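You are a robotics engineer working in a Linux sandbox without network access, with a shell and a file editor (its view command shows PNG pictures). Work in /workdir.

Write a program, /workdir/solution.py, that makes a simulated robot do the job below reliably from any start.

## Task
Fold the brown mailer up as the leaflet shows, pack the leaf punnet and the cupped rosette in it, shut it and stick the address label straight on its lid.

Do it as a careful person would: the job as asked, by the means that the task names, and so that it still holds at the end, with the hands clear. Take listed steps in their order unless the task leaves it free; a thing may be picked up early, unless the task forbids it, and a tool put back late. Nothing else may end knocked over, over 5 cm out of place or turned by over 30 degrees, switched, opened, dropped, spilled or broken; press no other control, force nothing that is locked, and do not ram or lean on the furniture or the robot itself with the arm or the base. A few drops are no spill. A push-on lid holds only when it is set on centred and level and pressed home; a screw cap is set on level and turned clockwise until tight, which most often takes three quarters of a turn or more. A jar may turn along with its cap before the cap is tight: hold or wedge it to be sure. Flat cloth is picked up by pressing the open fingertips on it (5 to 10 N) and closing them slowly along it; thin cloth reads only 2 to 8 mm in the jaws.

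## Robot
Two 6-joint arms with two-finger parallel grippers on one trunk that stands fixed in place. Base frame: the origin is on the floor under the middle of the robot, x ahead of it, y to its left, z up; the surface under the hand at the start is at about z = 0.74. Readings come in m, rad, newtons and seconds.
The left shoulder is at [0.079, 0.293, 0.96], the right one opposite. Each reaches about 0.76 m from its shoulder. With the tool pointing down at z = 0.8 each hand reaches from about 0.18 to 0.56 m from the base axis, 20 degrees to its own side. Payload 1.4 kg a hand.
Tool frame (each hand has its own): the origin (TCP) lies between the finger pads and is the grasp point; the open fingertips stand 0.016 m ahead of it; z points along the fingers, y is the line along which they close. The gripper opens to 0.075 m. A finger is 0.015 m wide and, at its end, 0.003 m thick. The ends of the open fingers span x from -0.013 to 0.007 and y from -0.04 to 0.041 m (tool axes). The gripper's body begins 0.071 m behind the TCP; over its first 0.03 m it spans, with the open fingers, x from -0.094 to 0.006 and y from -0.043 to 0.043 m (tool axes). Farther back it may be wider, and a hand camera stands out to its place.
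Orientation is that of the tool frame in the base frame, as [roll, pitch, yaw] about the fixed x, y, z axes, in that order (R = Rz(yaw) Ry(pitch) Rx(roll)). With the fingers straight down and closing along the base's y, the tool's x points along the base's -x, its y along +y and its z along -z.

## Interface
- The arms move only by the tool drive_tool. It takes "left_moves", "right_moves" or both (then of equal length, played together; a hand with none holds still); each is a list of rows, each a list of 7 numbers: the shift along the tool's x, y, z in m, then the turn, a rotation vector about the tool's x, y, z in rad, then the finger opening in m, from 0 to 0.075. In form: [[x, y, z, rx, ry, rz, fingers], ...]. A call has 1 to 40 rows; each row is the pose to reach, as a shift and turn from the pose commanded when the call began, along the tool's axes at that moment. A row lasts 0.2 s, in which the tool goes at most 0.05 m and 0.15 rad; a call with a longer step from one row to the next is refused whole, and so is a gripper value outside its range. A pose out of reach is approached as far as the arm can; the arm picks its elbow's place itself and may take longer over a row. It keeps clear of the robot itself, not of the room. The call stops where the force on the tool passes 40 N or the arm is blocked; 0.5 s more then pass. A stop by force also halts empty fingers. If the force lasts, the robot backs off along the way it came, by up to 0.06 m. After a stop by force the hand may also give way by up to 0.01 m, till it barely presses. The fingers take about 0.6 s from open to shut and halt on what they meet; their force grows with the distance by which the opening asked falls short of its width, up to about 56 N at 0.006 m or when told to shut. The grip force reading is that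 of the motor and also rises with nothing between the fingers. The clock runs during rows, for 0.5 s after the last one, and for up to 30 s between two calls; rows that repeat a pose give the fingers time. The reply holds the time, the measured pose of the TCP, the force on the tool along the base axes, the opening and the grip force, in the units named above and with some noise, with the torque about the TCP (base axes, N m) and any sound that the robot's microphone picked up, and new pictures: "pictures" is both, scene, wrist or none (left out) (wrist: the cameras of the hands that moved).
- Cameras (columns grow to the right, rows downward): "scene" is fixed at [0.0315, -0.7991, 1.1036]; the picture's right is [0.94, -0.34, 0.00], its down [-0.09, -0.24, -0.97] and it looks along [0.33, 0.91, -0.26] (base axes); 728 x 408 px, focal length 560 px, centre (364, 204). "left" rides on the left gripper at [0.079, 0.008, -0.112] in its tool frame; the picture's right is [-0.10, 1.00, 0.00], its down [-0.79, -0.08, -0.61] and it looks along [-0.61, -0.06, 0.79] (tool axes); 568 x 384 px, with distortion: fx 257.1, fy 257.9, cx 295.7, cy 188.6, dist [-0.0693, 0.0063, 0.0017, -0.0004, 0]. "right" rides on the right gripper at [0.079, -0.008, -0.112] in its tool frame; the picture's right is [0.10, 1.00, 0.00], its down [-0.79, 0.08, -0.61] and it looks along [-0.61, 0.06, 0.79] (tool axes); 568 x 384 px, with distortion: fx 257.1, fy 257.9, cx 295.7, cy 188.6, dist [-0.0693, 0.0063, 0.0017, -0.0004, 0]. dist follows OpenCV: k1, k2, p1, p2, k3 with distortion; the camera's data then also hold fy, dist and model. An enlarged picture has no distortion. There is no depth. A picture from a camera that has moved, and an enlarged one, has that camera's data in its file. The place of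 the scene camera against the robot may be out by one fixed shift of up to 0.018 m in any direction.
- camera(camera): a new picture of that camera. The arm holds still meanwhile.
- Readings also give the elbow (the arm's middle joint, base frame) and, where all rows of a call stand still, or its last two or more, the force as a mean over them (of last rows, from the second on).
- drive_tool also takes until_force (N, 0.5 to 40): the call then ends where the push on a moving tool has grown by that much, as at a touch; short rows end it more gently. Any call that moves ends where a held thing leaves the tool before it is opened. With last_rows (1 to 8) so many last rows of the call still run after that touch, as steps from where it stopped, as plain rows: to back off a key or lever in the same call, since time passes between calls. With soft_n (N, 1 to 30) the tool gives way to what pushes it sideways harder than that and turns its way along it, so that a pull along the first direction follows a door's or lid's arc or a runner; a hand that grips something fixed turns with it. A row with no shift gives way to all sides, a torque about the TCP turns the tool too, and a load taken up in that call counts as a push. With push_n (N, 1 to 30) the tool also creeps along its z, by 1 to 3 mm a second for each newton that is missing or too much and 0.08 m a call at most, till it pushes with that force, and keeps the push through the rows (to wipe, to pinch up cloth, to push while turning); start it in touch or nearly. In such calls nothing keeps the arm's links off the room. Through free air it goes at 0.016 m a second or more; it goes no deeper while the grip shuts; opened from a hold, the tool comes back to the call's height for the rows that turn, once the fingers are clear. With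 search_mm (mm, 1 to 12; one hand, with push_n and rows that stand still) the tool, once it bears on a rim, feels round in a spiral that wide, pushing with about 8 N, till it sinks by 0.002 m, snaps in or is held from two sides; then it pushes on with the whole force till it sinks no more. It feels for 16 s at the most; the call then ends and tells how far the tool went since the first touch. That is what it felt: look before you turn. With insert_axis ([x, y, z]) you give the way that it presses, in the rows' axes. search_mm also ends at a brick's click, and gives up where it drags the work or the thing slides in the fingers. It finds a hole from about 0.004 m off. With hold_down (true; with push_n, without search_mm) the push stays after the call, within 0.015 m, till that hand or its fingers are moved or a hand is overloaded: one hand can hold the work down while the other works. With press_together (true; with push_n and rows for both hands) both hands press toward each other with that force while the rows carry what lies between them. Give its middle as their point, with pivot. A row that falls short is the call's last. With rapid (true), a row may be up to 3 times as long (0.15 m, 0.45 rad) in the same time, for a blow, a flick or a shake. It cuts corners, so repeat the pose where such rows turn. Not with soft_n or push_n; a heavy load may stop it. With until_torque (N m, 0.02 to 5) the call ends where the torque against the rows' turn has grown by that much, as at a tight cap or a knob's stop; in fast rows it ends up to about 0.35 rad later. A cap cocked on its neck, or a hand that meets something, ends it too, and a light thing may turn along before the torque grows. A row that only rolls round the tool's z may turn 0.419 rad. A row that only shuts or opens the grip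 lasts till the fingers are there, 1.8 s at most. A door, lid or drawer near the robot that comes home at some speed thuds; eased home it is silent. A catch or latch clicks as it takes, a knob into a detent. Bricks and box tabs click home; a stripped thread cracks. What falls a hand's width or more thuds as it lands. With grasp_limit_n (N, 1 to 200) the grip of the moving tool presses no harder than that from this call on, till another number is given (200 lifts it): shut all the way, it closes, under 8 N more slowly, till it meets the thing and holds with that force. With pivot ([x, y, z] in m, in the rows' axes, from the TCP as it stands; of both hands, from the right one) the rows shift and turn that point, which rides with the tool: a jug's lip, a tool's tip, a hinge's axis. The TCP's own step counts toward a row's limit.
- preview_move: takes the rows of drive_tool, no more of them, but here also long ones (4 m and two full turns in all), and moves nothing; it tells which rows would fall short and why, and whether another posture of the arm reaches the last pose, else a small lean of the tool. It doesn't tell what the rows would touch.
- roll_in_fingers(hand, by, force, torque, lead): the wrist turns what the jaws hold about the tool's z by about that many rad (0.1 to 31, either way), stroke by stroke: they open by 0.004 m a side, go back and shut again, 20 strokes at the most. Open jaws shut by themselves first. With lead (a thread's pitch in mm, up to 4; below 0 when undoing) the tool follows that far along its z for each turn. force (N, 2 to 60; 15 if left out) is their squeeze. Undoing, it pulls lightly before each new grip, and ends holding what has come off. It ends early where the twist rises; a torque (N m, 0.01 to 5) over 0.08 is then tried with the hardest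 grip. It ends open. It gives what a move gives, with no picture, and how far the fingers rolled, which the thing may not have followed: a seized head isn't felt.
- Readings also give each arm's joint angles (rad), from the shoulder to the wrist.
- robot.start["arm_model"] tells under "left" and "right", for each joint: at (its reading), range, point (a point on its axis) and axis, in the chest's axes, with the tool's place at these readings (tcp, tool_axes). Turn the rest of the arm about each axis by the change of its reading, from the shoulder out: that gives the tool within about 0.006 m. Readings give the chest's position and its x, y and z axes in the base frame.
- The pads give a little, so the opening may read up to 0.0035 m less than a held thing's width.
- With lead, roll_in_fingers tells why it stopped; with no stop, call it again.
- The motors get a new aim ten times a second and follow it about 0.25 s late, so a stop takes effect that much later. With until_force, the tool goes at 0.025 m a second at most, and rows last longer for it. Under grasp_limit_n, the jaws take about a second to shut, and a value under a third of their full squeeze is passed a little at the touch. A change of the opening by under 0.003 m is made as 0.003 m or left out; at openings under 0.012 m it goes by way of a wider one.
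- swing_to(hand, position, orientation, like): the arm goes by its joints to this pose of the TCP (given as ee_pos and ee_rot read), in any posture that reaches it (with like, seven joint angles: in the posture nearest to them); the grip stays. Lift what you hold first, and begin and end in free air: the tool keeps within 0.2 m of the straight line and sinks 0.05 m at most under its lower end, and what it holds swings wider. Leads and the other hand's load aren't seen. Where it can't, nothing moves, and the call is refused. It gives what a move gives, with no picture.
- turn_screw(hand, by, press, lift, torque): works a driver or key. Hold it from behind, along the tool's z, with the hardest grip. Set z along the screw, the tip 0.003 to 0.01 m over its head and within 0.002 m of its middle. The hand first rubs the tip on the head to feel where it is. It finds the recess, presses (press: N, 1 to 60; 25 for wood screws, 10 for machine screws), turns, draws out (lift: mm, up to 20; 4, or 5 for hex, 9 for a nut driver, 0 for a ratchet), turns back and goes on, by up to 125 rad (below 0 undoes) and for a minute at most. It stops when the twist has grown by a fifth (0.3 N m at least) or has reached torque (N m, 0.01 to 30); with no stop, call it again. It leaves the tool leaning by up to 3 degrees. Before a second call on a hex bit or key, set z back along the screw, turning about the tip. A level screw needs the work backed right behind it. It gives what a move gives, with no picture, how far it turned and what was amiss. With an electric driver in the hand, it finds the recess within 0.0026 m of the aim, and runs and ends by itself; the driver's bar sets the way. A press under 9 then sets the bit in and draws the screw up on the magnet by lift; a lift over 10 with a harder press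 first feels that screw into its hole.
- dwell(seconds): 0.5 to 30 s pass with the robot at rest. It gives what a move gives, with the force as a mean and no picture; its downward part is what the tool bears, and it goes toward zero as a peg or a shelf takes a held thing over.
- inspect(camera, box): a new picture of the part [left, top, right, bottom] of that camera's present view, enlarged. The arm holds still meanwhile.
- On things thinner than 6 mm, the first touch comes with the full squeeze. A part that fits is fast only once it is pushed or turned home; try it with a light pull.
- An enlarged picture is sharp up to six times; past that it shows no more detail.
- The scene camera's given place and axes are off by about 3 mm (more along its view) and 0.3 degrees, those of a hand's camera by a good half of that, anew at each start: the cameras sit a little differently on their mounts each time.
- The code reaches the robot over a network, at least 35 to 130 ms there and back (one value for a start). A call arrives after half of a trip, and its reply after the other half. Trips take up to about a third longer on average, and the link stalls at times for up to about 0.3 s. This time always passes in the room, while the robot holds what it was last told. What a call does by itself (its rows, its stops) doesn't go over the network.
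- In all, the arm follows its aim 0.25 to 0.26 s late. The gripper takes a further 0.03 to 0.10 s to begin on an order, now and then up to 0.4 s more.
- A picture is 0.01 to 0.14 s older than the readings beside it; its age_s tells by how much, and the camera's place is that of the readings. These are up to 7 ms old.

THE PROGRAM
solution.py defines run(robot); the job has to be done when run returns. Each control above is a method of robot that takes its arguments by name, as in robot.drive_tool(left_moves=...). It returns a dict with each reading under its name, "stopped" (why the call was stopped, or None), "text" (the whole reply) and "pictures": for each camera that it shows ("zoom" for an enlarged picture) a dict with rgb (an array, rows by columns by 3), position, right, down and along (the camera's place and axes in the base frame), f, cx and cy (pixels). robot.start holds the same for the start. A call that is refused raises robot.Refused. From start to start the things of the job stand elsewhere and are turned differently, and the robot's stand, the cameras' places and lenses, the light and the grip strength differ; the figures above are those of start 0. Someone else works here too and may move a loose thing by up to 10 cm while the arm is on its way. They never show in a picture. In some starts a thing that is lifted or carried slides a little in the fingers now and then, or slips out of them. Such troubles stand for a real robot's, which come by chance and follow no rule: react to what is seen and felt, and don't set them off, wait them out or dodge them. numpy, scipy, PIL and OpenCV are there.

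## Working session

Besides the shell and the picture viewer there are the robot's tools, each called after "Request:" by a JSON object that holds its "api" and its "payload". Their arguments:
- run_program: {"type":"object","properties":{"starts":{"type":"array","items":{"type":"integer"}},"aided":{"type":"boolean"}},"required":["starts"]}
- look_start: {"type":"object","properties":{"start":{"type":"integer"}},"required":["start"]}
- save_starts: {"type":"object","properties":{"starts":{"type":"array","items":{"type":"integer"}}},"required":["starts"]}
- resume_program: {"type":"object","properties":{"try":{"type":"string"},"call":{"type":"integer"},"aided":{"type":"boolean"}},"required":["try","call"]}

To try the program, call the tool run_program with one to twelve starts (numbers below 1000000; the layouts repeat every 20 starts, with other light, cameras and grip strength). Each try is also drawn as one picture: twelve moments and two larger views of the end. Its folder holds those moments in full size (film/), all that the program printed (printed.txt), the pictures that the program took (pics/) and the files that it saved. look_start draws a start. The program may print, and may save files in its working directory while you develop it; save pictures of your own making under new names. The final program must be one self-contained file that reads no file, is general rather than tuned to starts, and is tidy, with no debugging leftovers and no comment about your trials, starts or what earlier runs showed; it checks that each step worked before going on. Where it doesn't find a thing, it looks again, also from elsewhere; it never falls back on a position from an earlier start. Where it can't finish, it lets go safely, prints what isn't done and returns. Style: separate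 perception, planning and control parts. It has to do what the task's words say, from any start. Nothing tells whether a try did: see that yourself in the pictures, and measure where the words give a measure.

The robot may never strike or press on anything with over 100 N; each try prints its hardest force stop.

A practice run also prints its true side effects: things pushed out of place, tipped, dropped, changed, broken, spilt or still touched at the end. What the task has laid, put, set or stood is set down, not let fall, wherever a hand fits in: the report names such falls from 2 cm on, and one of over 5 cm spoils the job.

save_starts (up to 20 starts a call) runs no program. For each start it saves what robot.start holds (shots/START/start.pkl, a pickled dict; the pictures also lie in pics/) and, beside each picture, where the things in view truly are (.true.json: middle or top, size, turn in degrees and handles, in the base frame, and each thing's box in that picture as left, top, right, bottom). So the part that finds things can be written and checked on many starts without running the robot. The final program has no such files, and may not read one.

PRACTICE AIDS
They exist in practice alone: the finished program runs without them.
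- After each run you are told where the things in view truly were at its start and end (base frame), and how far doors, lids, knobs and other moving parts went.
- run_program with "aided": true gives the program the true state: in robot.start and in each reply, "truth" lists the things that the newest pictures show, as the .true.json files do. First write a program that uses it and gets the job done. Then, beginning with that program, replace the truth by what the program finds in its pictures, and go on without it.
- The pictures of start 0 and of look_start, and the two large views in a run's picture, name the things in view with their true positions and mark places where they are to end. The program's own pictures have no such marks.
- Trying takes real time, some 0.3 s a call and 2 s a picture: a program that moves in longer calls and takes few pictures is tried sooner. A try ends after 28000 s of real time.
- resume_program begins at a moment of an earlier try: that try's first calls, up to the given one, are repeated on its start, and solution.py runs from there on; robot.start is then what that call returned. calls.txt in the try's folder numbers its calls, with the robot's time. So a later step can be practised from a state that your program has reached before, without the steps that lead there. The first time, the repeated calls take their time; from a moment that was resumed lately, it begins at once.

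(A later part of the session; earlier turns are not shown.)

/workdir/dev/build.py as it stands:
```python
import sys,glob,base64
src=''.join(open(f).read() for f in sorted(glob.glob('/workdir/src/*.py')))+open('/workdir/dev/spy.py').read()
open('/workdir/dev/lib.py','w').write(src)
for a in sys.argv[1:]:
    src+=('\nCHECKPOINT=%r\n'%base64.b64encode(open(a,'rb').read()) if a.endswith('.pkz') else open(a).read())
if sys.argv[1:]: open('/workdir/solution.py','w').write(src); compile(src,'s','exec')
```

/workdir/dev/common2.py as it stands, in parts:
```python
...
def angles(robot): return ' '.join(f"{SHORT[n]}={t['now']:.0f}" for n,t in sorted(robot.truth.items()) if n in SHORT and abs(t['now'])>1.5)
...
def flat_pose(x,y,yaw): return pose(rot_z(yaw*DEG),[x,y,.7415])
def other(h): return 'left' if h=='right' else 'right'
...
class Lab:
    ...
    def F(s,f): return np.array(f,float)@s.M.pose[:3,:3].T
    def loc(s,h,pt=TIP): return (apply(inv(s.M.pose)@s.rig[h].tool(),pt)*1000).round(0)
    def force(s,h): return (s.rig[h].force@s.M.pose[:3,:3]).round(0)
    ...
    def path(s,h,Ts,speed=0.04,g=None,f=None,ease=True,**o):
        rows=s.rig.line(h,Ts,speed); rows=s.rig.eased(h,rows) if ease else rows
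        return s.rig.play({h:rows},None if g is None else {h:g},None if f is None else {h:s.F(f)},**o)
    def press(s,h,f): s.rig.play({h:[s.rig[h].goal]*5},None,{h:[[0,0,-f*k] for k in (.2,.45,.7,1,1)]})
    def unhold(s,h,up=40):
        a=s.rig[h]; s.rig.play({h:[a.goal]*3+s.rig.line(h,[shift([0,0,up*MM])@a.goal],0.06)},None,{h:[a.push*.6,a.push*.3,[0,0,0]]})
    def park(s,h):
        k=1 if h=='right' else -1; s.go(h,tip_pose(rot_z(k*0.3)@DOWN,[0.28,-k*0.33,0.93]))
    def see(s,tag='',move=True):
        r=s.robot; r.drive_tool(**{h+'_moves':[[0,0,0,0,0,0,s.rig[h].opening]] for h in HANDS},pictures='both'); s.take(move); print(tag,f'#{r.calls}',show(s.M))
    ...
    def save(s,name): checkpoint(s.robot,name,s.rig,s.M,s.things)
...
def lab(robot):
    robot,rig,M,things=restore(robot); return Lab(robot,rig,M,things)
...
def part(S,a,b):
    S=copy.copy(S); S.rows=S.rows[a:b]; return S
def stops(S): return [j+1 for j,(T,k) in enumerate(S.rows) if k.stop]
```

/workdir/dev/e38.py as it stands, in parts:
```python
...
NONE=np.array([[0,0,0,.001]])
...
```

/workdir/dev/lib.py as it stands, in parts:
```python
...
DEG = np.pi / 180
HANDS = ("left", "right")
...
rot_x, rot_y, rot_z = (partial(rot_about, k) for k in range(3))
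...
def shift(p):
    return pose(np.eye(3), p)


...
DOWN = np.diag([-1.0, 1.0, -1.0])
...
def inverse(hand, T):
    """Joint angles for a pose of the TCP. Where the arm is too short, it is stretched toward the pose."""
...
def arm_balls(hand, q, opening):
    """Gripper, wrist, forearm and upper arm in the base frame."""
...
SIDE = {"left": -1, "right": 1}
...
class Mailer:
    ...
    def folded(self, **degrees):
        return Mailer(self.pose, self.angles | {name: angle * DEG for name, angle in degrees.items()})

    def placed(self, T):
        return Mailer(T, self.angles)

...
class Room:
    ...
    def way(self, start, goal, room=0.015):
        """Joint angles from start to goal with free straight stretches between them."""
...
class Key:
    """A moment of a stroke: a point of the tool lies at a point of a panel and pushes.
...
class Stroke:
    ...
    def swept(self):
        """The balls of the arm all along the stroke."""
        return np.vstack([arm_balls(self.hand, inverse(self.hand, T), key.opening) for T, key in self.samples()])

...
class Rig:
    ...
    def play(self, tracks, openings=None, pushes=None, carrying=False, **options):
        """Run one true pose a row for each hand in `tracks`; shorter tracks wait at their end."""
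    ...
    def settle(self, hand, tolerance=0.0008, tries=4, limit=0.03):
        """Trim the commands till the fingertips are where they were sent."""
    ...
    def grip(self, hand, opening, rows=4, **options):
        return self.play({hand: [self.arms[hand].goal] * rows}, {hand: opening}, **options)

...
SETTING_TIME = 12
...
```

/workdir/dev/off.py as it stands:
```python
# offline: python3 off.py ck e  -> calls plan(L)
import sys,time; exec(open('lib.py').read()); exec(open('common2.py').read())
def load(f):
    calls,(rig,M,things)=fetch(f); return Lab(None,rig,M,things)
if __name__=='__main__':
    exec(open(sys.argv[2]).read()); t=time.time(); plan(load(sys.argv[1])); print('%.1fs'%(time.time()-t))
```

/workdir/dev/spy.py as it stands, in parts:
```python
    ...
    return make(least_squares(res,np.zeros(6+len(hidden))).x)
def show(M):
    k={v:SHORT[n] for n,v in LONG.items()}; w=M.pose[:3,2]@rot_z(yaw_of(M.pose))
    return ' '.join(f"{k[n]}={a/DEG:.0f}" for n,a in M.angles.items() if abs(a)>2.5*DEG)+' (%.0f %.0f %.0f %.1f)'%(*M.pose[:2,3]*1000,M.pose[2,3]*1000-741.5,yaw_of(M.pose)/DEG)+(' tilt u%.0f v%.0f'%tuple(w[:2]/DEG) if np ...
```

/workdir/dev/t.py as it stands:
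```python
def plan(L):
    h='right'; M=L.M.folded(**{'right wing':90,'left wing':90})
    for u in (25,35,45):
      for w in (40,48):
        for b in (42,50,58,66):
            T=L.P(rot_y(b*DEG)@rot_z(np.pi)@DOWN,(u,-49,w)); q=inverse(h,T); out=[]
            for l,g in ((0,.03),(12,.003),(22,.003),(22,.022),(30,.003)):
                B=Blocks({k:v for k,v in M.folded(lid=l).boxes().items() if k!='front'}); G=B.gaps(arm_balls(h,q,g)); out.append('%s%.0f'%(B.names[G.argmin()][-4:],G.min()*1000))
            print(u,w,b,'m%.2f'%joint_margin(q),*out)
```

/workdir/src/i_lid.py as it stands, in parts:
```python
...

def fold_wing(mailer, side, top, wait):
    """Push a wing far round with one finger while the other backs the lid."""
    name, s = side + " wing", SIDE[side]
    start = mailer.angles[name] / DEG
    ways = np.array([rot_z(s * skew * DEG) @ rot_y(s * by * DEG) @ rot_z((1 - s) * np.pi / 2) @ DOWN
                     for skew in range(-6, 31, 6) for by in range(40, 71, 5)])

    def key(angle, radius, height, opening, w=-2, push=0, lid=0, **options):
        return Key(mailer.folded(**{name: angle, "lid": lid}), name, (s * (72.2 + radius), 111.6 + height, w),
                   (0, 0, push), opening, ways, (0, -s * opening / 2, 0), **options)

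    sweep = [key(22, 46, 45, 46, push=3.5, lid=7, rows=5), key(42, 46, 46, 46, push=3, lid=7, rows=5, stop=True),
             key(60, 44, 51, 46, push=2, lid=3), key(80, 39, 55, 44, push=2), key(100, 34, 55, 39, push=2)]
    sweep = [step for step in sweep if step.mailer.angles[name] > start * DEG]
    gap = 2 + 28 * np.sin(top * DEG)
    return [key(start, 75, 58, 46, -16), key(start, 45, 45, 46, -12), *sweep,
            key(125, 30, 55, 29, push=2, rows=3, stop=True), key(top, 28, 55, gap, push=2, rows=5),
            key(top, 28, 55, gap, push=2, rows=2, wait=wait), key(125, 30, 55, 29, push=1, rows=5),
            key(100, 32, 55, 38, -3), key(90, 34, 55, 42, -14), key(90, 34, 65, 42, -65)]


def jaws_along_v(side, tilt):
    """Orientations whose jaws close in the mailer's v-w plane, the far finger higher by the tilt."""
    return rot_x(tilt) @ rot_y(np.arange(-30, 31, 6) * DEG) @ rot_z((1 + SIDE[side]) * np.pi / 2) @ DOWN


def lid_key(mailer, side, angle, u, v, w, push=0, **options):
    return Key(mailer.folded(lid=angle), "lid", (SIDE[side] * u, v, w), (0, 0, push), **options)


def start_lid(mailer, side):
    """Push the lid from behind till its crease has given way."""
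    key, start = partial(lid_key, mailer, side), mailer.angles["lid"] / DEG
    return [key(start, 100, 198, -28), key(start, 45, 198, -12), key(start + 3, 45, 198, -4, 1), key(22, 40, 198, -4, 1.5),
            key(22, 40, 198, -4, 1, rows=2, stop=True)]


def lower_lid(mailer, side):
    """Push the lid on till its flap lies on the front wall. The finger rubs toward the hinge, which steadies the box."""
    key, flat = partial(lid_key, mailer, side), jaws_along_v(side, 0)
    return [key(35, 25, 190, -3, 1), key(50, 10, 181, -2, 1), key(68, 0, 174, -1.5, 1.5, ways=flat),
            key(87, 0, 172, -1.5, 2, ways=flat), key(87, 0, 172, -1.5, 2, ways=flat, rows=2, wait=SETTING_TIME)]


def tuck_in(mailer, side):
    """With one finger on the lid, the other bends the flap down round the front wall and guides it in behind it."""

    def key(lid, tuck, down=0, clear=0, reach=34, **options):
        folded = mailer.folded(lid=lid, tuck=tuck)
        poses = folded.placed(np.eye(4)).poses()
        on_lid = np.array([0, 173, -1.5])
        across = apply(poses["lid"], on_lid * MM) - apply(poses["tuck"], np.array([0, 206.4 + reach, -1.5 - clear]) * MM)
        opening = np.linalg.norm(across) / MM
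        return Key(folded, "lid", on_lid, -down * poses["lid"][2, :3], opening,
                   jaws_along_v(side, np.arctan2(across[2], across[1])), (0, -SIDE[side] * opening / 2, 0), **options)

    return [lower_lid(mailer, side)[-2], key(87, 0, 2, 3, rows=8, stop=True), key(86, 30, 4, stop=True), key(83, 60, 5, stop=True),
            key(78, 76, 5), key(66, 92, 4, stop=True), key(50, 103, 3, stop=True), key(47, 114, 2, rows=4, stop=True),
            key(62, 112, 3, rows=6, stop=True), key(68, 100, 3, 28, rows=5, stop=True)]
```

```bash
cd /workdir; python3 - <<'E'
s=open('src/i_lid.py').read()
a=s.index('def lid_key'); b=s.index('def tuck_in')
s=s[:a]+'''def lower_lid(mailer, side):
    """Push the lid down from behind till its flap lies on the front wall."""
    s, start, flat = SIDE[side], mailer.angles["lid"] / DEG, jaws_along_v(side, 0)

    def key(angle, u, v, w, push=0, **options):
        return Key(mailer.folded(lid=angle), "lid", (s * u, v, w), (0, 0, push), **options)

    sweep = [key(20, 35, 195, -4, 2), key(35, 25, 190, -3, 1.5), key(50, 10, 182, -2, 1.5)]
    return [key(start, 100, 195, -28), key(start, 40, 195, -12),
            *(step for step in sweep if step.mailer.angles["lid"] > start * DEG), key(68, 0, 175, -1.5, 1.5, ways=flat),
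            key(87, 0, 173, -1.5, 2, ways=flat), key(87, 0, 173, -1.5, 2, ways=flat, rows=2, wait=SETTING_TIME)]


'''+s[b:]
s=s.replace('def fold_wing','''def hold_ridge(mailer, side, force):
    """Hold the box down by the ridge of a side wall, leaning out of the way of the lid."""
    s = SIDE[side]
    ways = np.array([rot_y(s * out * DEG) @ rot_x(back * DEG) @ rot_z(turn * DEG) @ DOWN
                     for out in (28, 34) for back in range(-12, 37, 6) for turn in (-90, 90)])

    def key(u, w, push=0, **options):
        return Key(mailer, "base", (s * u, -12, w), (0, 0, -push), 0, ways, **options)

    return [key(100, 100), key(79.5, 72, rigid=True, stop=True), key(79.5, 64.5, 3, rigid=True, rows=3),
            key(79.5, 64.5, force, rigid=True, rows=4), key(79.5, 64.5, force, rigid=True, rows=2)]


def fold_wing''')
s=s.replace("[lower_lid(mailer, side)[-2], key(87","[key(87")
open('src/i_lid.py','w').write(s)
E
cd dev; cat > e39.py <<'E'
def after(S,keys):
    T,k=S.rows[-1]; k=copy.copy(k); k.ways=T[None,:3,:3]; k.stop=False; k.wait=0; k.rigid=False; return [k]+keys
def plan(L):
    for yaw in (-100,-90,-80):
      L.M=L.M.placed(flat_pose(.39,-.02,yaw)); print(yaw)
      for h in HANDS:
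        o=other(h); L.M=L.M.folded(**{'lid':0,'tuck':0,h+' wing':0,o+' wing':0}); W=L.plan(h,fold_wing(L.M,h,148,12),NONE,False); H=L.plan(o,hold_ridge(L.M,o,22),W.swept())
        L.M=L.M.folded(**{h+' wing':90,o+' wing':90}); b=arm_balls(o,inverse(o,H.rows[-1][0]),0)
        S=L.plan(h,lower_lid(L.M,h),b); L.plan(h,after(S,tuck_in(L.M,h)),b)
def ridge(L,h,o):
    S=L.plan(h,hold_ridge(L.M,h,22),o); n=stops(S); L.run(part(S,0,n[0])); L.rig.settle(h); L.run(part(S,n[0],None),False); L.see('ridge'); print(L.loc(h),L.force(h))
def leave(L,h):
    L.unhold(h,10); L.path(h,[shift(L.F([SIDE[h]*.03,0,.03]))@L.rig[h].goal])
def run(robot):
    L=lab(robot); L.see('x'); L.pics='scene'
    for h in ('right','left'):
        o=other(h); ridge(L,o,L.plan(h,fold_wing(L.M,h,148,12),NONE,False).swept())
        if h=='left': leave(L,h)
        L.run(L.plan(h,fold_wing(L.M,h,148,12))); L.see('wing')
    L.save('wings'); S=L.plan(h,lower_lid(L.M,h)); L.run(S); L.see('lid'); L.save('lid')
    L.run(L.plan(h,after(S,tuck_in(L.M,h))),False); L.save('in')
E
python3 build.py; cat e38.py e39.py > t.py; python3 off.py ../runs/070_start1/ck_packed.pkz t.py; python3 build.py ../runs/070_start1/ck_packed.pkz common2.py e38.py e39.py
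```

```text
-100
 plan 0.5 14 rows (85,325,32) (85,325,32) (85,325,32) (85,325,32) (85,325,32) (85,325,32) {}
 plan 2.9 29 rows (59,192,52) (50,185,56) (35,175,52) (18,174,32) (360,179,29) (360,180,29) {}
 plan 3.3 39 rows (360,180,29) (1,170,30) (354,208,34) (356,202,32) (355,215,33) (356,200,32) {}
 plan 0.5 14 rows (94,214,32) (94,214,32) (94,214,32) (94,214,32) (94,214,32) (94,214,32) {}
 plan 1.5 28 rows (165,7,30) (165,13,38) (171,13,38) (180,7,30) (180,2,30) (180,360,29) {}
 plan 2.6 36 rows (180,360,29) (178,9,30) (186,326,36) (183,339,32) (185,320,34) (183,339,32) {}
-90
 plan 0.5 14 rows (85,325,32) (85,325,32) (85,325,32) (85,325,32) (85,325,32) (85,325,32) {}
 plan 1.9 28 rows (45,185,41) (35,177,46) (29,174,40) (14,177,27) (360,179,29) (360,180,29) {'tuck': 1.2}
 plan 2.8 37 rows (360,180,29) (1,170,30) (354,208,34) (356,199,31) (355,215,33) (356,200,32) {}
 plan 0.5 14 rows (94,214,32) (94,214,32) (94,214,32) (94,214,32) (94,214,32) (94,214,32) {}
 plan 1.8 28 rows (119,355,39) (119,0,46) (126,5,42) (150,7,30) (175,2,30) (180,360,29) {}
 plan 3.0 38 rows (180,360,29) (178,9,30) (185,331,34) (183,340,31) (184,324,33) (183,339,32) {}
-80
 plan 0.5 14 rows (85,325,32) (85,325,32) (85,325,32) (85,325,32) (85,325,32) (85,325,32) {}
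 plan 1.6 28 rows (59,172,48) (50,172,48) (38,169,44) (15,177,27) (360,179,29) (360,180,29) {}
 plan 2.4 35 rows (360,180,29) (1,172,30) (353,213,36) (356,200,32) (354,219,34) (356,200,32) {}
 plan 0.5 14 rows (94,214,32) (94,214,32) (94,214,32) (94,214,32) (94,214,32) (94,214,32) {}
 plan 2.2 29 rows (135,350,56) (135,355,62) (135,0,56) (146,6,35) (175,3,26) (180,360,29) {}
 plan 3.4 39 rows (180,360,29) (178,9,30) (185,331,34) (183,337,32) (184,324,33) (183,339,32) {}
4.9s
```

Request:
{"api": "resume_program", "payload": {"try": "070_start1", "call": 325, "aided": true}}

```text
start 1: the program ran to its end; ended at 937 s after 53 calls; force stops 0; side effects: post box left side is still touched; post box lid is still touched; post box right dust is still touched; picture: runs/073_start1/film.png
truly, at the start (base frame, m): brown mailer middle [0.282, -0.097, 0.741], turned -84.0 degrees; leaf punnet middle [0.357, 0.23, 0.76], turned -59.0 degrees; brown mailer inside top [0.286, -0.096, 0.743], turned -84.0 degrees; cupped rosette middle [0.442, 0.282, 0.763], turned -59.0 degrees; address label middle [0.419, -0.427, 0.815], turned -106.0 degrees; brown mailer right back ear middle [0.371, -0.189, 0.741], turned to 0.0 degrees (shut 90.0, open 0.0); brown mailer right outer wall middle [0.294, -0.211, 0.741], turned to -0.0 degrees (shut 90.0, open 0.0); brown mailer left inner wall middle [0.264, 0.086, 0.741], turned to -0.0 degrees (shut 90.0, open 0.0); brown mailer right wall top middle [0.298, -0.246, 0.741], turned to -0.0 degrees (shut 90.0, open 0.0); brown mailer left wall top middle [0.267, 0.052, 0.741], turned to -0.0 degrees (shut 90.0, open 0.0); brown mailer back wall middle [0.363, -0.088, 0.741], turned to -0.0 degrees (shut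 90.0, open 0.0); brown mailer right inner wall middle [0.301, -0.28, 0.741], turned to -0.0 degrees (shut 90.0, open 0.0); brown mailer right lid wing middle [0.45, -0.175, 0.741], turned to 0.0 degrees (shut 90.0, open 0.0); brown mailer left outer wall middle [0.271, 0.018, 0.741], turned to -0.0 degrees (shut 90.0, open 0.0); brown mailer left back ear middle [0.351, 0.012, 0.741], turned to 0.0 degrees (shut 90.0, open 0.0); brown mailer right front ear middle [0.214, -0.206, 0.741], turned to -0.0 degrees (shut 90.0, open 0.0)
truly, at the end (base frame, m): brown mailer middle [0.254, -0.039, 0.75], turned -61.0 degrees; leaf punnet middle [0.26, -0.061, 0.759], turned 28.0 degrees; brown mailer inside top [0.257, -0.037, 0.752], turned -61.0 degrees; cupped rosette middle [0.234, 0.007, 0.764], turned 27.0 degrees; address label middle [0.419, -0.427, 0.815], turned -106.0 degrees; brown mailer right wall top middle [0.283, -0.114, 0.812], turned to 94.5 degrees (shut 90.0, open 0.0); brown mailer right outer wall middle [0.289, -0.115, 0.781], turned to 89.6 degrees (shut 90.0, open 0.0); brown mailer right inner wall middle [0.285, -0.108, 0.781], turned to 84.9 degrees (shut 90.0, open 0.0); brown mailer back wall middle [0.291, -0.018, 0.789], turned to 91.2 degrees (shut 90.0, open 0.0); brown mailer lid middle [0.267, -0.031, 0.862], turned to 15.4 degrees (shut 90.0, open 0.0); brown mailer right lid wing middle [0.318, -0.109, 0.866], turned to -21.8 degrees (shut 90.0, open 0.0); brown mailer left back ear middle [0.234, 0.042, 0.783], turned to 89.4 degrees (shut 90.0, open 0.0); brown mailer front wall middle [0.207, -0.064, 0.772], turned to 89.9 degrees (shut 90.0, open 0.0); brown mailer left inner wall middle [0.212, 0.026, 0.782], turned to 90.6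 degrees (shut 90.0, open 0.0); brown mailer left wall top middle [0.206, 0.027, 0.812], turned to 88.7 degrees (shut 90.0, open 0.0); brown mailer left lid wing middle [0.221, 0.052, 0.862], turned to 1.3 degrees (shut 90.0, open 0.0)
truly, parts that move: brown mailer right back ear turns from 90 (shut) to 0 (open) degrees: 0 at the start, 0 to 0 on the way, 0 at the end; brown mailer right outer wall turns from 90 (shut) to 0 (open) degrees: -0 at the start, -0 to 89.6 on the way, 89.6 at the end; brown mailer left inner wall turns from 90 (shut) to 0 (open) degrees: -0 at the start, -0 to 90.6 on the way, 90.6 at the end; brown mailer right wall top turns from 90 (shut) to 0 (open) degrees: -0 at the start, -0 to 94.5 on the way, 94.5 at the end; brown mailer left wall top turns from 90 (shut) to 0 (open) degrees: -0 at the start, -0 to 88.7 on the way, 88.7 at the end; brown mailer back wall turns from 90 (shut) to 0 (open) degrees: -0 at the start, -0 to 91.2 on the way, 91.2 at the end; brown mailer right inner wall turns from 90 (shut) to 0 (open) degrees: -0 at the start, -0 to 84.9 on the way, 84.9 at the end; brown mailer right lid wing turns from 90 (shut) to 0 (open) degrees: 0 at the start, -21.9 to 40.5 on the way, -21.8 at the end
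er arm; short by 0.012 m and 0.087 rad)']
   [36. 83. 49.] [  0. -14.  66.] [-5.  5.  4.] 25 F=90 B=91 L=14 lo=90 lt=89 li=91 lfe=89 lbe=89 ro=90 rt=94 ri=85 rfe=89 rbe=93 rw=-20 (255 -36 10 -60.6) tilt u0 v-10
  !! 372 None ['left hand out of reach, approached as far as the arm can: row 1 (row 1: the arm would meet the other arm; short by 0.018 m and 0.122 rad)']
   [ 41. 101.  50.] [ -0. -14.  67.] [-2.  8. -0.] 66 F=90 B=91 L=17 lo=90 lt=89 li=91 lfe=89 lbe=89 ro=90 rt=94 ri=85 rfe=89 rbe=93 rw=-22 (254 -37 9 -60.6) tilt u0 v-10
  !! 373 None ['left hand out of reach, approached as far as the arm can: row 1 (row 1: the arm would meet the other arm; short by 0.022 m and 0.14 rad)']
   [39. 97. 50.] [ -0. -13.  70.] [-3.  8.  1.] 63 F=90 B=91 L=17 lo=89 lt=89 li=91 lfe=89 lbe=89 ro=90 rt=94 ri=85 rfe=89 rbe=93 rw=-20 (254 -37 9 -60.8) tilt u0 v-10
  !! 374 None ['left hand out of reach, approached as far as the arm can: row 1 (row 1: the arm would meet the other arm; short by 0.019 m and 0.122 rad)']
   [36. 88. 49.] [ 0. -8. 88.] [-3.  6.  1.] 54 F=90 B=91 L=16 lo=90 lt=89 li=91 lfe=89 lbe=89 ro=90 rt=94 ri=85 rfe=89 rbe=93 rw=-20 (254 -38 8 -61.0) tilt u-0 v-10
  !! 375 None ['left hand out of reach, approached as far as the arm can: row 1 (row 1: the arm would meet the other arm; short by 0.017 m and 0.122 rad)']
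   [35. 83. 50.] [  0.   1. 102.] [-3.  5.  0.] 46 F=90 B=91 L=15 lo=90 lt=89 li=91 lfe=89 lbe=89 ro=90 rt=94 ri=85 rfe=89 rbe=93 rw=-19 (254 -38 8 -61.3) tilt u-0 v-10
  !! 376 None ['left hand out of reach, approached as far as the arm can: row 1 (row 1: the arm would meet the other arm; short by 0.016 m and 0.122 rad)']
   [33. 79. 50.] [  0.   3. 105.] [-3.  5.  1.] 42 F=90 B=91 L=15 lo=89 lt=89 li=91 lfe=89 lbe=89 ro=90 rt=94 ri=85 rfe=89 rbe=93 rw=-18 (254 -38 8 -61.3) tilt u-0 v-10
  !! 377 None ['left hand out of reach, approached as far as the arm can: row 1 (row 1: the arm would meet the other arm; short by 0.016 m and 0.122 rad)']
   [33. 78. 50.] [ 0. -6. 92.] [-2.  4.  1.] 39 F=90 B=91 L=14 lo=89 lt=89 li=91 lfe=89 lbe=89 ro=90 rt=94 ri=85 rfe=89 rbe=93 rw=-18 (254 -39 8 -61.4) tilt u-0 v-10
  !! 378 None ['left hand out of reach, approached as far as the arm can: row 1 (row 1: the arm would meet the other arm; short by 0.015 m and 0.122 rad)']
   [39. 93. 48.] [ 0. -9. 86.] [-1.  6.  1.] 45 F=90 B=91 L=15 lo=90 lt=89 li=91 lfe=89 lbe=89 ro=90 rt=94 ri=85 rfe=89 rbe=93 rw=-22 (254 -39 8 -61.5) tilt u-0 v-10
checkpoint in call 378
```

```bash
cd /workdir; head -22 runs/073_start1/printed.txt | cut -c1-210 | sed 's/lo=.*rbe=[0-9]*//'
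```

```text
x #326 F=90 B=89  (394 -22 0 -100.5)
 plan 0.5 14 rows (94,214,32) (94,214,32) (94,214,32) (94,214,32) (94,214,32) (94,214,32) {}
   [-82. -15.  68.] [-80. -12.  72.] [-0.  1.  1.] 0 F=90 B=90  (394 -22 0 -100.5)
ridge #335 F=90 B=90  (394 -22 0 -100.5)
[-84. -18.  65.] [ 1.  0. 25.]
 plan 1.9 46 rows (6,6,40) (18,18,40) (18,17,40) (18,17,40) (18,17,40) (11,11,40) {}
   [106.  13. 111.] [108.  15. 105.] [ 1.  4. -0.] 46 F=90 B=91 L=8  rw=40 (392 -22 2 -101.5)
   [ 52.  34. 126.] [ 57.  24. 118.] [ 1. -2. -0.] 29 F=90 B=91 L=5  rw=22 (387 -21 24 -105.6) tilt u-16 v-0
   [ 44.  43. 126.] [ 50.  33. 118.] [ 1. -3.  1.] 17 F=90 B=91 L=5  rw=22 (387 -21 24 -105.6) tilt u-16 v-0
wing #344 F=90 B=91 L=4  rw=22 (381 -23 26 -109.3) tilt u-18 v-0
 plan 0.8 14 rows (80,302,44) (80,302,44) (80,302,44) (80,302,44) (80,302,44) (80,302,44) {}
   [ 80. -10.  72.] [ 79. -12.  72.] [1. 1. 2.] 0 F=90 B=91 L=4  rw=22 (380 -23 27 -109.5) tilt u-19 v-0
  !! 353 None ["right hand out of reach, approached as far as the arm can: row 6 (row 6: the arm would meet the robot's body; short by 0.006 m and 0.017 rad)"]
ridge #354 F=90 B=91  rw=22 (376 -28 0 -111.1)
[108. -36.  63.] [-1. -0.  1.]
 plan 8.6 46 rows (186,186,40) (186,186,40) (180,180,40) (175,175,40) (180,180,40) (186,186,40) {'stretch': 3.1}
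   [-101.   -3.  102.] [-108.   12.  104.] [ 2. -3.  0.] 46 F=90 B=91  rw=21 (351 -30 0 -95.9)
   [-53.  24. 118.] [-57.  21. 117.] [ 0. -3. -0.] 30 F=90 B=91  rw=21 (349 -30 0 -94.6)
   [-48.  34. 116.] [-50.  30. 117.] [ 0. -5.  1.] 17 F=90 B=91  rw=21 (349 -30 0 -94.6)
wing #364 F=90 B=91  rw=21 (349 -30 0 -94.6)
checkpoint wings call 364
 plan 4.1 27 rows (29,185,41) (20,177,46) (15,169,42) (15,165,36) (4,174,31) (0,180,29) {'other arm': 1.9}
```

```bash
cd /workdir; python3 - <<'E'
s=open('src/i_lid.py').read()
a=s.index('def hold_ridge'); b=s.index('def fold_wing')
s=s[:a]+'''def steady_front(mailer, side):
    """Pinch the top of the front wall from the side, out of the way of the wings and the lid."""
    s = SIDE[side]
    ways = np.array([rot_y(s * by * DEG) @ rot_z((1 + s) * np.pi / 2) @ DOWN for by in (42, 46)])
    return [Key(mailer, "base", (s * 68, -52, 85), opening=24, ways=ways),
            Key(mailer, "base", (s * 45, -49, 47), opening=24, ways=ways, rigid=True, rows=8, stop=True),
            Key(mailer, "base", (s * 45, -49, 47), ways=ways, rigid=True, rows=4)]


'''+s[b:]
a=s.index('def lower_lid'); b=s.index('def tuck_in')
s=s[:a]+'''def lid_key(mailer, side, angle, u, v, w, push=0, **options):
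    return Key(mailer.folded(lid=angle), "lid", (SIDE[side] * u, v, w), (0, 0, push), **options)


def start_lid(mailer, side):
    """Push the lid from behind till its crease has given way."""
    key, start = partial(lid_key, mailer, side), mailer.angles["lid"] / DEG
    return [key(start, 100, 198, -28), key(start, 35, 198, -12), key(start + 3, 30, 198, -4, 1), key(20, 20, 198, -4, 1.5),
            key(20, 20, 198, -4, 1, rows=2, stop=True)]


def lower_lid(mailer, side):
    """Push the lid on till its flap lies on the front wall. The finger rubs toward the hinge, which steadies the box."""
    key, flat = partial(lid_key, mailer, side), jaws_along_v(side, 0)
    return [key(33, 10, 188, -3, 1), key(50, 0, 178, -2, 1), key(68, 0, 172, -1.5, 1.5, ways=flat),
            key(87, 0, 173, -1.5, 2, ways=flat), key(87, 0, 173, -1.5, 2, ways=flat, rows=2, wait=SETTING_TIME)]


'''+s[b:]
open('src/i_lid.py','w').write(s)
E
cd dev; cat > e39.py <<'E'
def after(S,keys):
    T,k=S.rows[-1]; k=copy.copy(k); k.ways=T[None,:3,:3]; k.stop=False; k.wait=0; k.rigid=False; return [k]+keys
def steady(L,h,o):
    S=L.plan(h,steady_front(L.M,h),o); n=stops(S); L.run(part(S,0,n[0])); L.rig.settle(h); L.run(part(S,n[0],None),False); L.press(h,12); L.see('held')
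def release(L,h):
    L.rig.play({h:[L.rig[h].goal]*3},None,{h:[0,0,0]}); L.rig.grip(h,.016); L.path(h,[L.rig[h].goal@shift([0,0,-.06])])
def plan(L):
    h='left'; o='right'; L.M=L.M.folded(**{o+' wing':90}); W=L.plan(h,fold_wing(L.M,h,148,12),NONE,False); H=L.plan(o,steady_front(L.M,o),W.swept())
    L.M=L.M.folded(**{h+' wing':90}); b=arm_balls(o,inverse(o,H.rows[-1][0]),0); S=L.plan(h,start_lid(L.M,h),b); S=L.plan(h,after(S,lower_lid(L.M,h)),NONE); L.plan(h,after(S,tuck_in(L.M,h)),NONE)
def run(robot):
    L=lab(robot); L.see('x'); L.pics='scene'
    for h in ('right','left'):
        o=other(h)
        if h=='left': release(L,h); L.park(h)
        steady(L,o,L.plan(h,fold_wing(L.M,h,148,12),NONE,False).swept())
        L.run(L.plan(h,fold_wing(L.M,h,148,12))); L.see('wing')
        if L.M.angles[h+' wing']<1.3: return
    L.save('wings'); S=L.plan(h,start_lid(L.M,h)); L.run(S); release(L,o); L.park(o); L.see('free'); keys=lower_lid(L.M,h)
    for k in keys[:3]: k.stop=True
    S=L.plan(h,after(S,keys)); L.run(S,False); L.see('lid'); L.save('lid')
    if L.M.angles['lid']<1.3: return
    L.run(L.plan(h,after(S,tuck_in(L.M,h))),False); L.save('in')
E
sed -i "s/^def show(M):/def show(M,brief=True):/; s/for n,a in M.angles.items() if abs(a)>2.5\*DEG)/for n,a in M.angles.items() if abs(a)>2.5*DEG and not(brief and abs(a\/DEG-90)<7 and k[n][1:] in('o','t','i','fe','be') and M.angles[n.split()[0]+' inner']>1.3))/" spy.py
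python3 build.py; cat e38.py e39.py > t.py; python3 off.py ../runs/070_start1/ck_packed.pkz t.py; python3 build.py ../runs/070_start1/ck_packed.pkz common2.py e38.py e39.py
```

```text
 plan 3.2 13 rows (180,360,46) (180,360,46) (180,360,46) (180,360,46) (180,360,46) (180,360,46) {'right wing': 1.3}
 plan 5.1 20 rows (119,192,52) (119,188,54) (119,181,57) (101,180,58) (90,182,50) (90,185,41) {'tuck': 1.8, 'left wing': 0.6}
 plan 2.1 21 rows (90,185,41) (66,185,41) (41,179,33) (17,176,23) (0,180,15) (360,180,11) {}
 plan 2.0 36 rows (360,180,11) (0,156,13) (0,282,19) (0,270,12) (1,289,24) (0,295,14) {}
0.7s
```

Request:
{"api": "resume_program", "payload": {"try": "070_start1", "call": 325, "aided": true}}

```text
start 1: the program ran to its end; ended at 849 s after 19 calls; force stops 0; side effects: post box front is still touched; picture: runs/074_start1/film.png
truly, at the start (base frame, m): brown mailer middle [0.282, -0.097, 0.741], turned -84.0 degrees; leaf punnet middle [0.357, 0.23, 0.76], turned -59.0 degrees; brown mailer inside top [0.286, -0.096, 0.743], turned -84.0 degrees; cupped rosette middle [0.442, 0.282, 0.763], turned -59.0 degrees; address label middle [0.419, -0.427, 0.815], turned -106.0 degrees; brown mailer right back ear middle [0.371, -0.189, 0.741], turned to 0.0 degrees (shut 90.0, open 0.0); brown mailer right outer wall middle [0.294, -0.211, 0.741], turned to -0.0 degrees (shut 90.0, open 0.0); brown mailer left inner wall middle [0.264, 0.086, 0.741], turned to -0.0 degrees (shut 90.0, open 0.0); brown mailer right wall top middle [0.298, -0.246, 0.741], turned to -0.0 degrees (shut 90.0, open 0.0); brown mailer left wall top middle [0.267, 0.052, 0.741], turned to -0.0 degrees (shut 90.0, open 0.0); brown mailer back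 wall middle [0.363, -0.088, 0.741], turned to -0.0 degrees (shut 90.0, open 0.0); brown mailer right inner wall middle [0.301, -0.28, 0.741], turned to -0.0 degrees (shut 90.0, open 0.0); brown mailer right lid wing middle [0.45, -0.175, 0.741], turned to 0.0 degrees (shut 90.0, open 0.0); brown mailer left outer wall middle [0.271, 0.018, 0.741], turned to -0.0 degrees (shut 90.0, open 0.0); brown mailer left back ear middle [0.351, 0.012, 0.741], turned to 0.0 degrees (shut 90.0, open 0.0); brown mailer right front ear middle [0.214, -0.206, 0.741], turned to -0.0 degrees (shut 90.0, open 0.0)
truly, at the end (base frame, m): brown mailer middle [0.395, -0.022, 0.742], turned -100.0 degrees; leaf punnet middle [0.391, -0.047, 0.752], turned -10.0 degrees; brown mailer inside top [0.399, -0.023, 0.744], turned -100.0 degrees; cupped rosette middle [0.412, 0.014, 0.755], turned -10.0 degrees; address label middle [0.419, -0.427, 0.815], turned -106.0 degrees; brown mailer left front ear middle [0.382, 0.062, 0.772], turned to 89.4 degrees (shut 90.0, open 0.0); brown mailer left wall top middle [0.409, 0.057, 0.805], turned to 88.7 degrees (shut 90.0, open 0.0); brown mailer left inner wall middle [0.409, 0.053, 0.774], turned to 90.7 degrees (shut 90.0, open 0.0); brown mailer right lid wing middle [0.411, -0.117, 0.852], turned to 34.3 degrees (shut 90.0, open 0.0); brown mailer front wall middle [0.347, -0.013, 0.773], turned to 90.0 degrees (shut 90.0, open 0.0); brown mailer left outer wall middle [0.41, 0.06, 0.774], turned to 89.6 degrees (shut 90.0, open 0.0); brown mailer right wall top middle [0.38, -0.101, 0.805], turned to 94.5 degrees (shut 90.0, open 0.0); brown mailer left lid wing middle [0.456, 0.063, 0.852], turned to 1.0 degrees (shut 90.0, open 0.0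); brown mailer back wall middle [0.443, -0.031, 0.774], turned to 90.9 degrees (shut 90.0, open 0.0); brown mailer lid middle [0.44, -0.03, 0.853], turned to 1.5 degrees (shut 90.0, open 0.0); brown mailer right outer wall middle [0.38, -0.104, 0.774], turned to 89.6 degrees (shut 90.0, open 0.0)
truly, parts that move: brown mailer right back ear turns from 90 (shut) to 0 (open) degrees: 0 at the start, 0 to 89.4 on the way, 89.4 at the end; brown mailer right outer wall turns from 90 (shut) to 0 (open) degrees: -0 at the start, -0 to 89.6 on the way, 89.6 at the end; brown mailer left inner wall turns from 90 (shut) to 0 (open) degrees: -0 at the start, -0 to 90.7 on the way, 90.7 at the end; brown mailer right wall top turns from 90 (shut) to 0 (open) degrees: -0 at the start, -0 to 94.5 on the way, 94.5 at the end; brown mailer left wall top turns from 90 (shut) to 0 (open) degrees: -0 at the start, -0 to 88.7 on the way, 88.7 at the end; brown mailer back wall turns from 90 (shut) to 0 (open) degrees: -0 at the start, -0 to 91.2 on the way, 90.9 at the end; brown mailer right inner wall turns from 90 (shut) to 0 (open) degrees: -0 at the start, -0 to 84.8 on the way, 84.8 at the end; brown mailer right lid wing turns from 90 (shut) to 0 (open) degrees: 0 at the start, 0 to 41.4 on the way, 34.3 at the end
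x #326 F=90 B=89 (394 -22 0 -100.5)
 plan 0.5 13 rows (0,180,42) (0,180,42) (0,180,42) (0,180,42) (0,180,42) (0,180,42) {}
   [-47. -53.  43.] [-45. -49.  47.] [ 0. -0.  2.] 24 F=90 B=90 (394 -22 0 -100.5)
held #335 F=90 B=90 (396 -22 0 -99.9)
 plan 1.9 46 rows (6,6,40) (18,18,40) (18,17,40) (18,17,40) (18,17,40) (12,12,40) {}
   [106.  13. 110.] [108.  15. 105.] [2. 4. 0.] 46 F=91 B=91 L=8 rw=41 (396 -22 2 -100.3) tilt u-0 v-2
   [ 52.  36. 126.] [ 57.  24. 118.] [ 1. -3.  1.] 28 F=91 B=91 L=6 rw=34 (396 -22 2 -99.8) tilt u-0 v-2
   [ 44.  45. 126.] [ 50.  33. 118.] [ 2. -3.  0.] 16 F=90 B=91 rw=34 (396 -22 1 -99.8)
wing #344 F=90 B=91 rw=34 (395 -22 1 -100.4)
```

```bash
cd /workdir; head -16 runs/072_start1/printed.txt | cut -c1-210 | sed 's/lo=[0-9]* lt=[0-9]* li=[0-9]* lfe=[0-9]* lbe=[0-9]*//; s/ro=.*rbe=[0-9]*//'; ls runs/074_start1/pics | grep png | tail -9 | tr '\n' ' '
```

```text
 plan 1.9 46 rows (6,6,40) (18,18,39) (17,18,40) (17,18,40) (17,18,40) (11,12,40) {}
   [113.  26. 113.] [116.  29. 106.] [-0.  5.  1.] 45 F=91 B=91 L=10   rw=15 (396 -22 1 -100.0)
   [106.  14. 111.] [108.  15. 105.] [ 1.  5. -1.] 46 F=91 B=91 L=9   rw=41 (395 -22 1 -99.9)
   [ 96.  13. 119.] [ 96.  10. 112.] [ 3.  4. -0.] 46 F=91 B=91 L=8   rw=55 (396 -22 1 -99.9)
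   [ 80.  12. 123.] [ 81.  12. 118.] [ 3. -0. -0.] 46 F=91 B=91   rw=92 (396 -22 1 -99.9)
   [ 55.  28. 124.] [ 57.  24. 118.] [ 3. -3.  1.] 29 F=90 B=90   rw=144 (396 -21 0 -99.8)
   [ 47.  38. 125.] [ 50.  33. 118.] [ 1. -5.  0.] 18 F=90 B=89 L=-3   rw=159 (396 -21 0 -99.7)
wing #345 F=90 B=89   rw=94 (396 -21 0 -99.7)
 plan 2.6 46 rows (186,186,40) (180,180,40) (174,174,40) (174,174,52) (174,174,42) (180,180,40) {}
 plan 4.1 17 rows (179,0,36) (179,0,36) (179,0,36) (179,0,36) (179,0,36) (179,0,36) {'right wing': 1.9}
held #363 F=90 B=90   rw=94 (404 -19 0 -98.6)
 plan 2.5 46 rows (186,186,40) (180,180,40) (174,174,40) (174,174,52) (174,174,42) (180,180,40) {}
   [-106.    5.  102.] [-108.   14.  105.] [-0. -2.  1.] 46 F=90 B=91 L=5  lw=54  rw=94 (404 -19 1 -98.7)
   [-60.  22. 113.] [-57.  23. 117.] [-2. -4.  0.] 30 F=89 B=90  lw=126  rw=94 (404 -19 0 -98.7)
   [-55.  35. 113.] [-50.  32. 118.] [-1. -5.  0.] 17 F=89 B=90 L=-3  lw=145  rw=94 (404 -19 0 -99.1)
wing #372 F=89 B=89  lw=86  rw=94 (404 -20 0 -99.1)
412_left.png 412_right.png 412_scene.png 416_scene.png 417_scene.png 418_scene.png 421_left.png 421_right.png 421_scene.png 
```

```bash
cd /workdir; python3 - <<'E'
import cv2,numpy as np
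p='runs/074_start1/pics/'
ims=[cv2.resize(cv2.imread(p+n)[110:300,310:500],None,fx=2.6,fy=2.6,interpolation=cv2.INTER_CUBIC) for n in('416_scene.png','417_scene.png','421_scene.png')]
r=cv2.imread(p+'421_right.png'); r=cv2.resize(r,None,fx=494/384,fy=494/384)
cv2.imwrite('dev/a.png',np.hstack(ims+[r[:494,100:600]]))
E
```

```text
(no output)
```

View /workdir/dev/a.png

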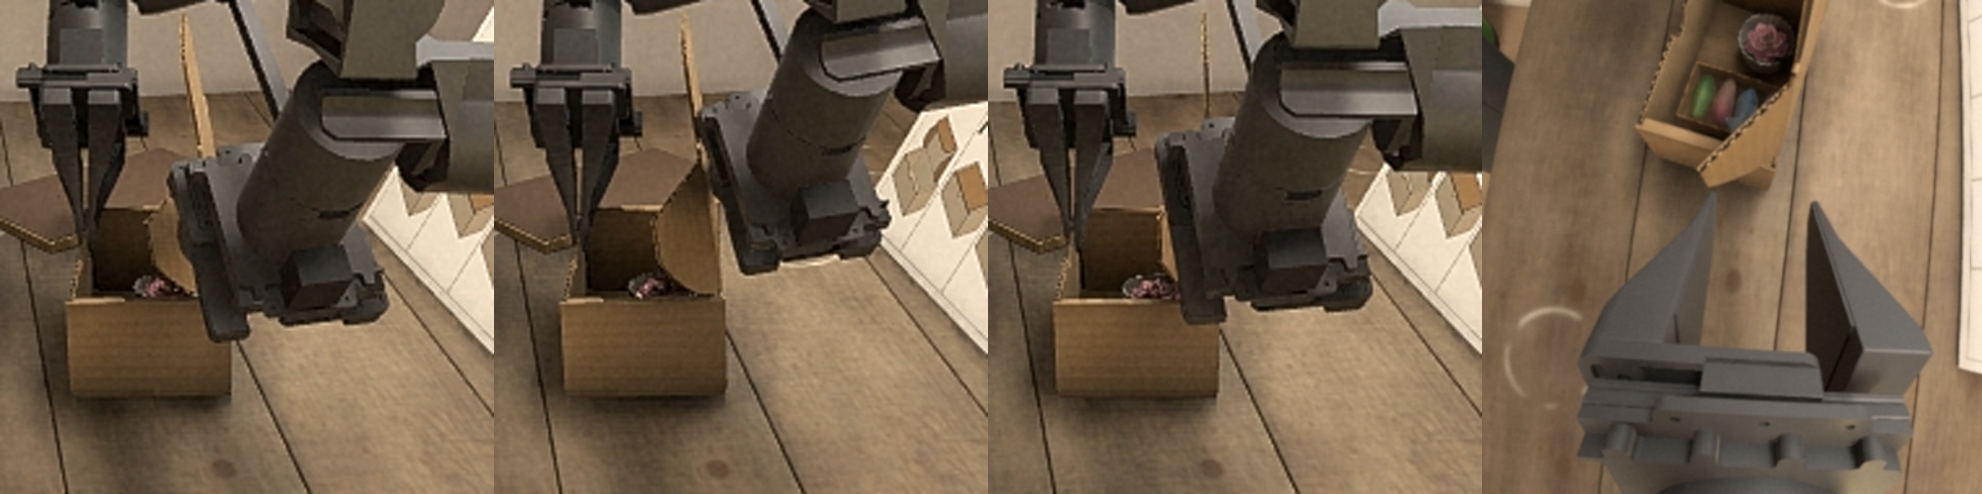

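```bash
cd /workdir; python3 - <<'E'
s=open('src/i_lid.py').read()
a=s.index('    def key(angle, radius, height, opening, w=-2, push=0, lid=0'); b=s.index('    gap = 2 + 28')
s=s[:a]+'''    def key(angle, radius, height, opening, w=-2, push=0, lift=0, lid=0, **options):
        return Key(mailer.folded(**{name: angle, "lid": lid}), name, (s * (72.2 + radius), 111.6 + height, w),
                   (0, lift, push), opening, ways, (0, -s * opening / 2, 0), **options)

    sweep = [key(22, 40, 32, 46, push=3, lid=6, rows=5, stop=True), key(42, 44, 44, 46, push=2.5, lift=1, lid=4, rows=5),
             key(62, 45, 56, 46, push=2.5, lift=1, lid=2, rows=5, stop=True), key(82, 40, 56, 44, push=2),
             key(100, 34, 55, 39, push=2)]
    sweep = [step for step in sweep if step.mailer.angles[name] > start * DEG]
'''+s[b:]
s=s.replace("key(start, 75, 58, 46, -16), key(start, 45, 45, 46, -12), *sweep","key(start, 75, 50, 46, -16), key(start, 39, 31, 46, -12), *sweep")
s=s.replace('"""Push a wing far round with one finger while the other backs the lid."""','"""Push a wing far round with one finger, the other backing the lid. It rises, to lift the wing over the ridge."""')
open('src/i_lid.py','w').write(s)
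E
cd dev; python3 build.py ../runs/070_start1/ck_packed.pkz common2.py e38.py e39.py
```

```text
(no output)
```

Request:
{"api": "resume_program", "payload": {"try": "070_start1", "call": 325, "aided": true}}

```text
start 1: the program ran to its end; ended at 851 s after 20 calls; force stops 0; side effects: post box front is still touched; picture: runs/075_start1/film.png
truly, at the start (base frame, m): brown mailer middle [0.282, -0.097, 0.741], turned -84.0 degrees; leaf punnet middle [0.357, 0.23, 0.76], turned -59.0 degrees; brown mailer inside top [0.286, -0.096, 0.743], turned -84.0 degrees; cupped rosette middle [0.442, 0.282, 0.763], turned -59.0 degrees; address label middle [0.419, -0.427, 0.815], turned -106.0 degrees; brown mailer right back ear middle [0.371, -0.189, 0.741], turned to 0.0 degrees (shut 90.0, open 0.0); brown mailer right outer wall middle [0.294, -0.211, 0.741], turned to -0.0 degrees (shut 90.0, open 0.0); brown mailer left inner wall middle [0.264, 0.086, 0.741], turned to -0.0 degrees (shut 90.0, open 0.0); brown mailer right wall top middle [0.298, -0.246, 0.741], turned to -0.0 degrees (shut 90.0, open 0.0); brown mailer left wall top middle [0.267, 0.052, 0.741], turned to -0.0 degrees (shut 90.0, open 0.0); brown mailer back wall middle [0.363, -0.088, 0.741], turned to -0.0 degrees (shut 90.0, open 0.0); brown mailer right inner wall middle [0.301, -0.28, 0.741], turned to -0.0 degrees (shut 90.0, open 0.0); brown mailer right lid wing middle [0.45, -0.175, 0.741], turned to 0.0 degrees (shut 90.0, open 0.0); brown mailer left outer wall middle [0.271, 0.018, 0.741], turned to -0.0 degrees (shut 90.0, open 0.0); brown mailer left back ear middle [0.351, 0.012, 0.741], turned to 0.0 degrees (shut 90.0, open 0.0); brown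 mailer right front ear middle [0.214, -0.206, 0.741], turned to -0.0 degrees (shut 90.0, open 0.0)
truly, at the end (base frame, m): brown mailer middle [0.394, -0.021, 0.742], turned -101.0 degrees; leaf punnet middle [0.389, -0.045, 0.752], turned -11.0 degrees; brown mailer inside top [0.397, -0.022, 0.744], turned -101.0 degrees; cupped rosette middle [0.41, 0.015, 0.755], turned -11.0 degrees; address label middle [0.419, -0.427, 0.815], turned -106.0 degrees; brown mailer left front ear middle [0.382, 0.063, 0.772], turned to 89.4 degrees (shut 90.0, open 0.0); brown mailer left wall top middle [0.408, 0.058, 0.805], turned to 88.7 degrees (shut 90.0, open 0.0); brown mailer right lid wing middle [0.42, -0.123, 0.852], turned to 0.7 degrees (shut 90.0, open 0.0); brown mailer left inner wall middle [0.408, 0.054, 0.774], turned to 90.7 degrees (shut 90.0, open 0.0); brown mailer left outer wall middle [0.409, 0.061, 0.774], turned to 89.6 degrees (shut 90.0, open 0.0); brown mailer front wall middle [0.345, -0.011, 0.773], turned to 90.0 degrees (shut 90.0, open 0.0); brown mailer right wall top middle [0.378, -0.099, 0.805], turned to 94.5 degrees (shut 90.0, open 0.0); brown mailer left lid wing middle [0.456, 0.064, 0.852], turned to 1.0 degrees (shut 90.0, open 0.0); brown mailer back wall middle [0.441, -0.03, 0.774], turned to 90.9 degrees (shut 90.0, open 0.0); brown mailer lid middle [0.438, -0.03, 0.853], turned to 0.7 degrees (shut 90.0, open 0.0); brown mailer right outer wall middle [0.377, -0.103, 0.774], turned to 89.6 degrees (shut 90.0, open 0.0)
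truly, parts that move: brown mailer right back ear turns from 90 (shut) to 0 (open) degrees: 0 at the start, 0 to 89.4 on the way, 89.4 at the end; brown mailer right outer wall turns from 90 (shut) to 0 (open) degrees: -0 at the start, -0 to 89.6 on the way, 89.6 at the end; brown mailer left inner wall turns from 90 (shut) to 0 (open) degrees: -0 at the start, -0 to 90.7 on the way, 90.7 at the end; brown mailer right wall top turns from 90 (shut) to 0 (open) degrees: -0 at the start, -0 to 94.5 on the way, 94.5 at the end; brown mailer left wall top turns from 90 (shut) to 0 (open) degrees: -0 at the start, -0 to 88.7 on the way, 88.7 at the end; brown mailer back wall turns from 90 (shut) to 0 (open) degrees: -0 at the start, -0 to 91.2 on the way, 90.9 at the end; brown mailer right inner wall turns from 90 (shut) to 0 (open) degrees: -0 at the start, -0 to 84.8 on the way, 84.8 at the end; brown mailer right lid wing turns from 90 (shut) to 0 (open) degrees: 0 at the start, 0 to 13 on the way, 0.7 at the end
x #326 F=90 B=89 (394 -22 0 -100.5)
 plan 0.5 13 rows (0,180,42) (0,180,42) (0,180,42) (0,180,42) (0,180,42) (0,180,42) {}
   [-47. -53.  43.] [-45. -49.  47.] [-1.  0.  1.] 24 F=90 B=90 (394 -22 0 -100.5)
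held #335 F=90 B=90 (396 -22 0 -100.3)
 plan 1.9 50 rows (6,6,40) (16,16,40) (18,18,40) (18,18,40) (18,18,40) (12,12,40) {}
   [109.  33.  99.] [110.  33.  93.] [ 1.  6. -0.] 46 F=91 B=91 L=6 rw=13 (396 -21 1 -100.3)
   [ 93.  21. 123.] [ 95.   9. 117.] [ 2.  6. -1.] 46 F=91 B=91 L=12 rw=8 (393 -22 3 -101.6) tilt u-0 v-3
   [ 51.  36. 126.] [ 57.  24. 118.] [ 1. -3. -0.] 29 F=91 B=91 L=4 (394 -21 2 -101.1) tilt u0 v-2
   [ 43.  44. 127.] [ 50.  33. 118.] [ 1. -2.  0.] 17 F=90 B=91 (394 -21 1 -101.0)
wing #345 F=90 B=91 (394 -21 1 -101.0)
```

```bash
cd /workdir; python3 - <<'E'
s=open('src/i_lid.py').read()
a=s.index('    sweep = [key(22, 40'); b=s.index('    gap = 2 + 28')
s=s[:a]+'''    crack = [key(22, 46, 43, 46, push=3.5, lid=7, rows=5), key(38, 46, 43, 46, push=3.5, lid=7, rows=4),
             key(38, 46, 43, 46, push=3.5, lid=7, rows=3, stop=True), key(20, 42, 34, 46, -7, rows=4, stop=True)]
    sweep = [key(42, 44, 44, 46, push=1.5, lift=1, rows=5, stop=True), key(62, 45, 54, 46, push=2, lift=1, rows=5, stop=True),
             key(82, 40, 55, 44, push=2, stop=True), key(100, 34, 55, 39, push=2)]
    sweep = crack * (start < 12) + [step for step in sweep if step.mailer.angles[name] > start * DEG]
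'''+s[b:]
s=s.replace("key(start, 75, 50, 46, -16), key(start, 39, 31, 46, -12), *sweep","key(start, 75, 55, 46, -16), key(start, 44, 42, 46, -12), *sweep")
s=s.replace("crack * (start < 12)","(crack if start < 12 else [])")
open('src/i_lid.py','w').write(s)
E
cd dev; python3 build.py ../runs/070_start1/ck_packed.pkz common2.py e38.py e39.py
```

```text
(no output)
```

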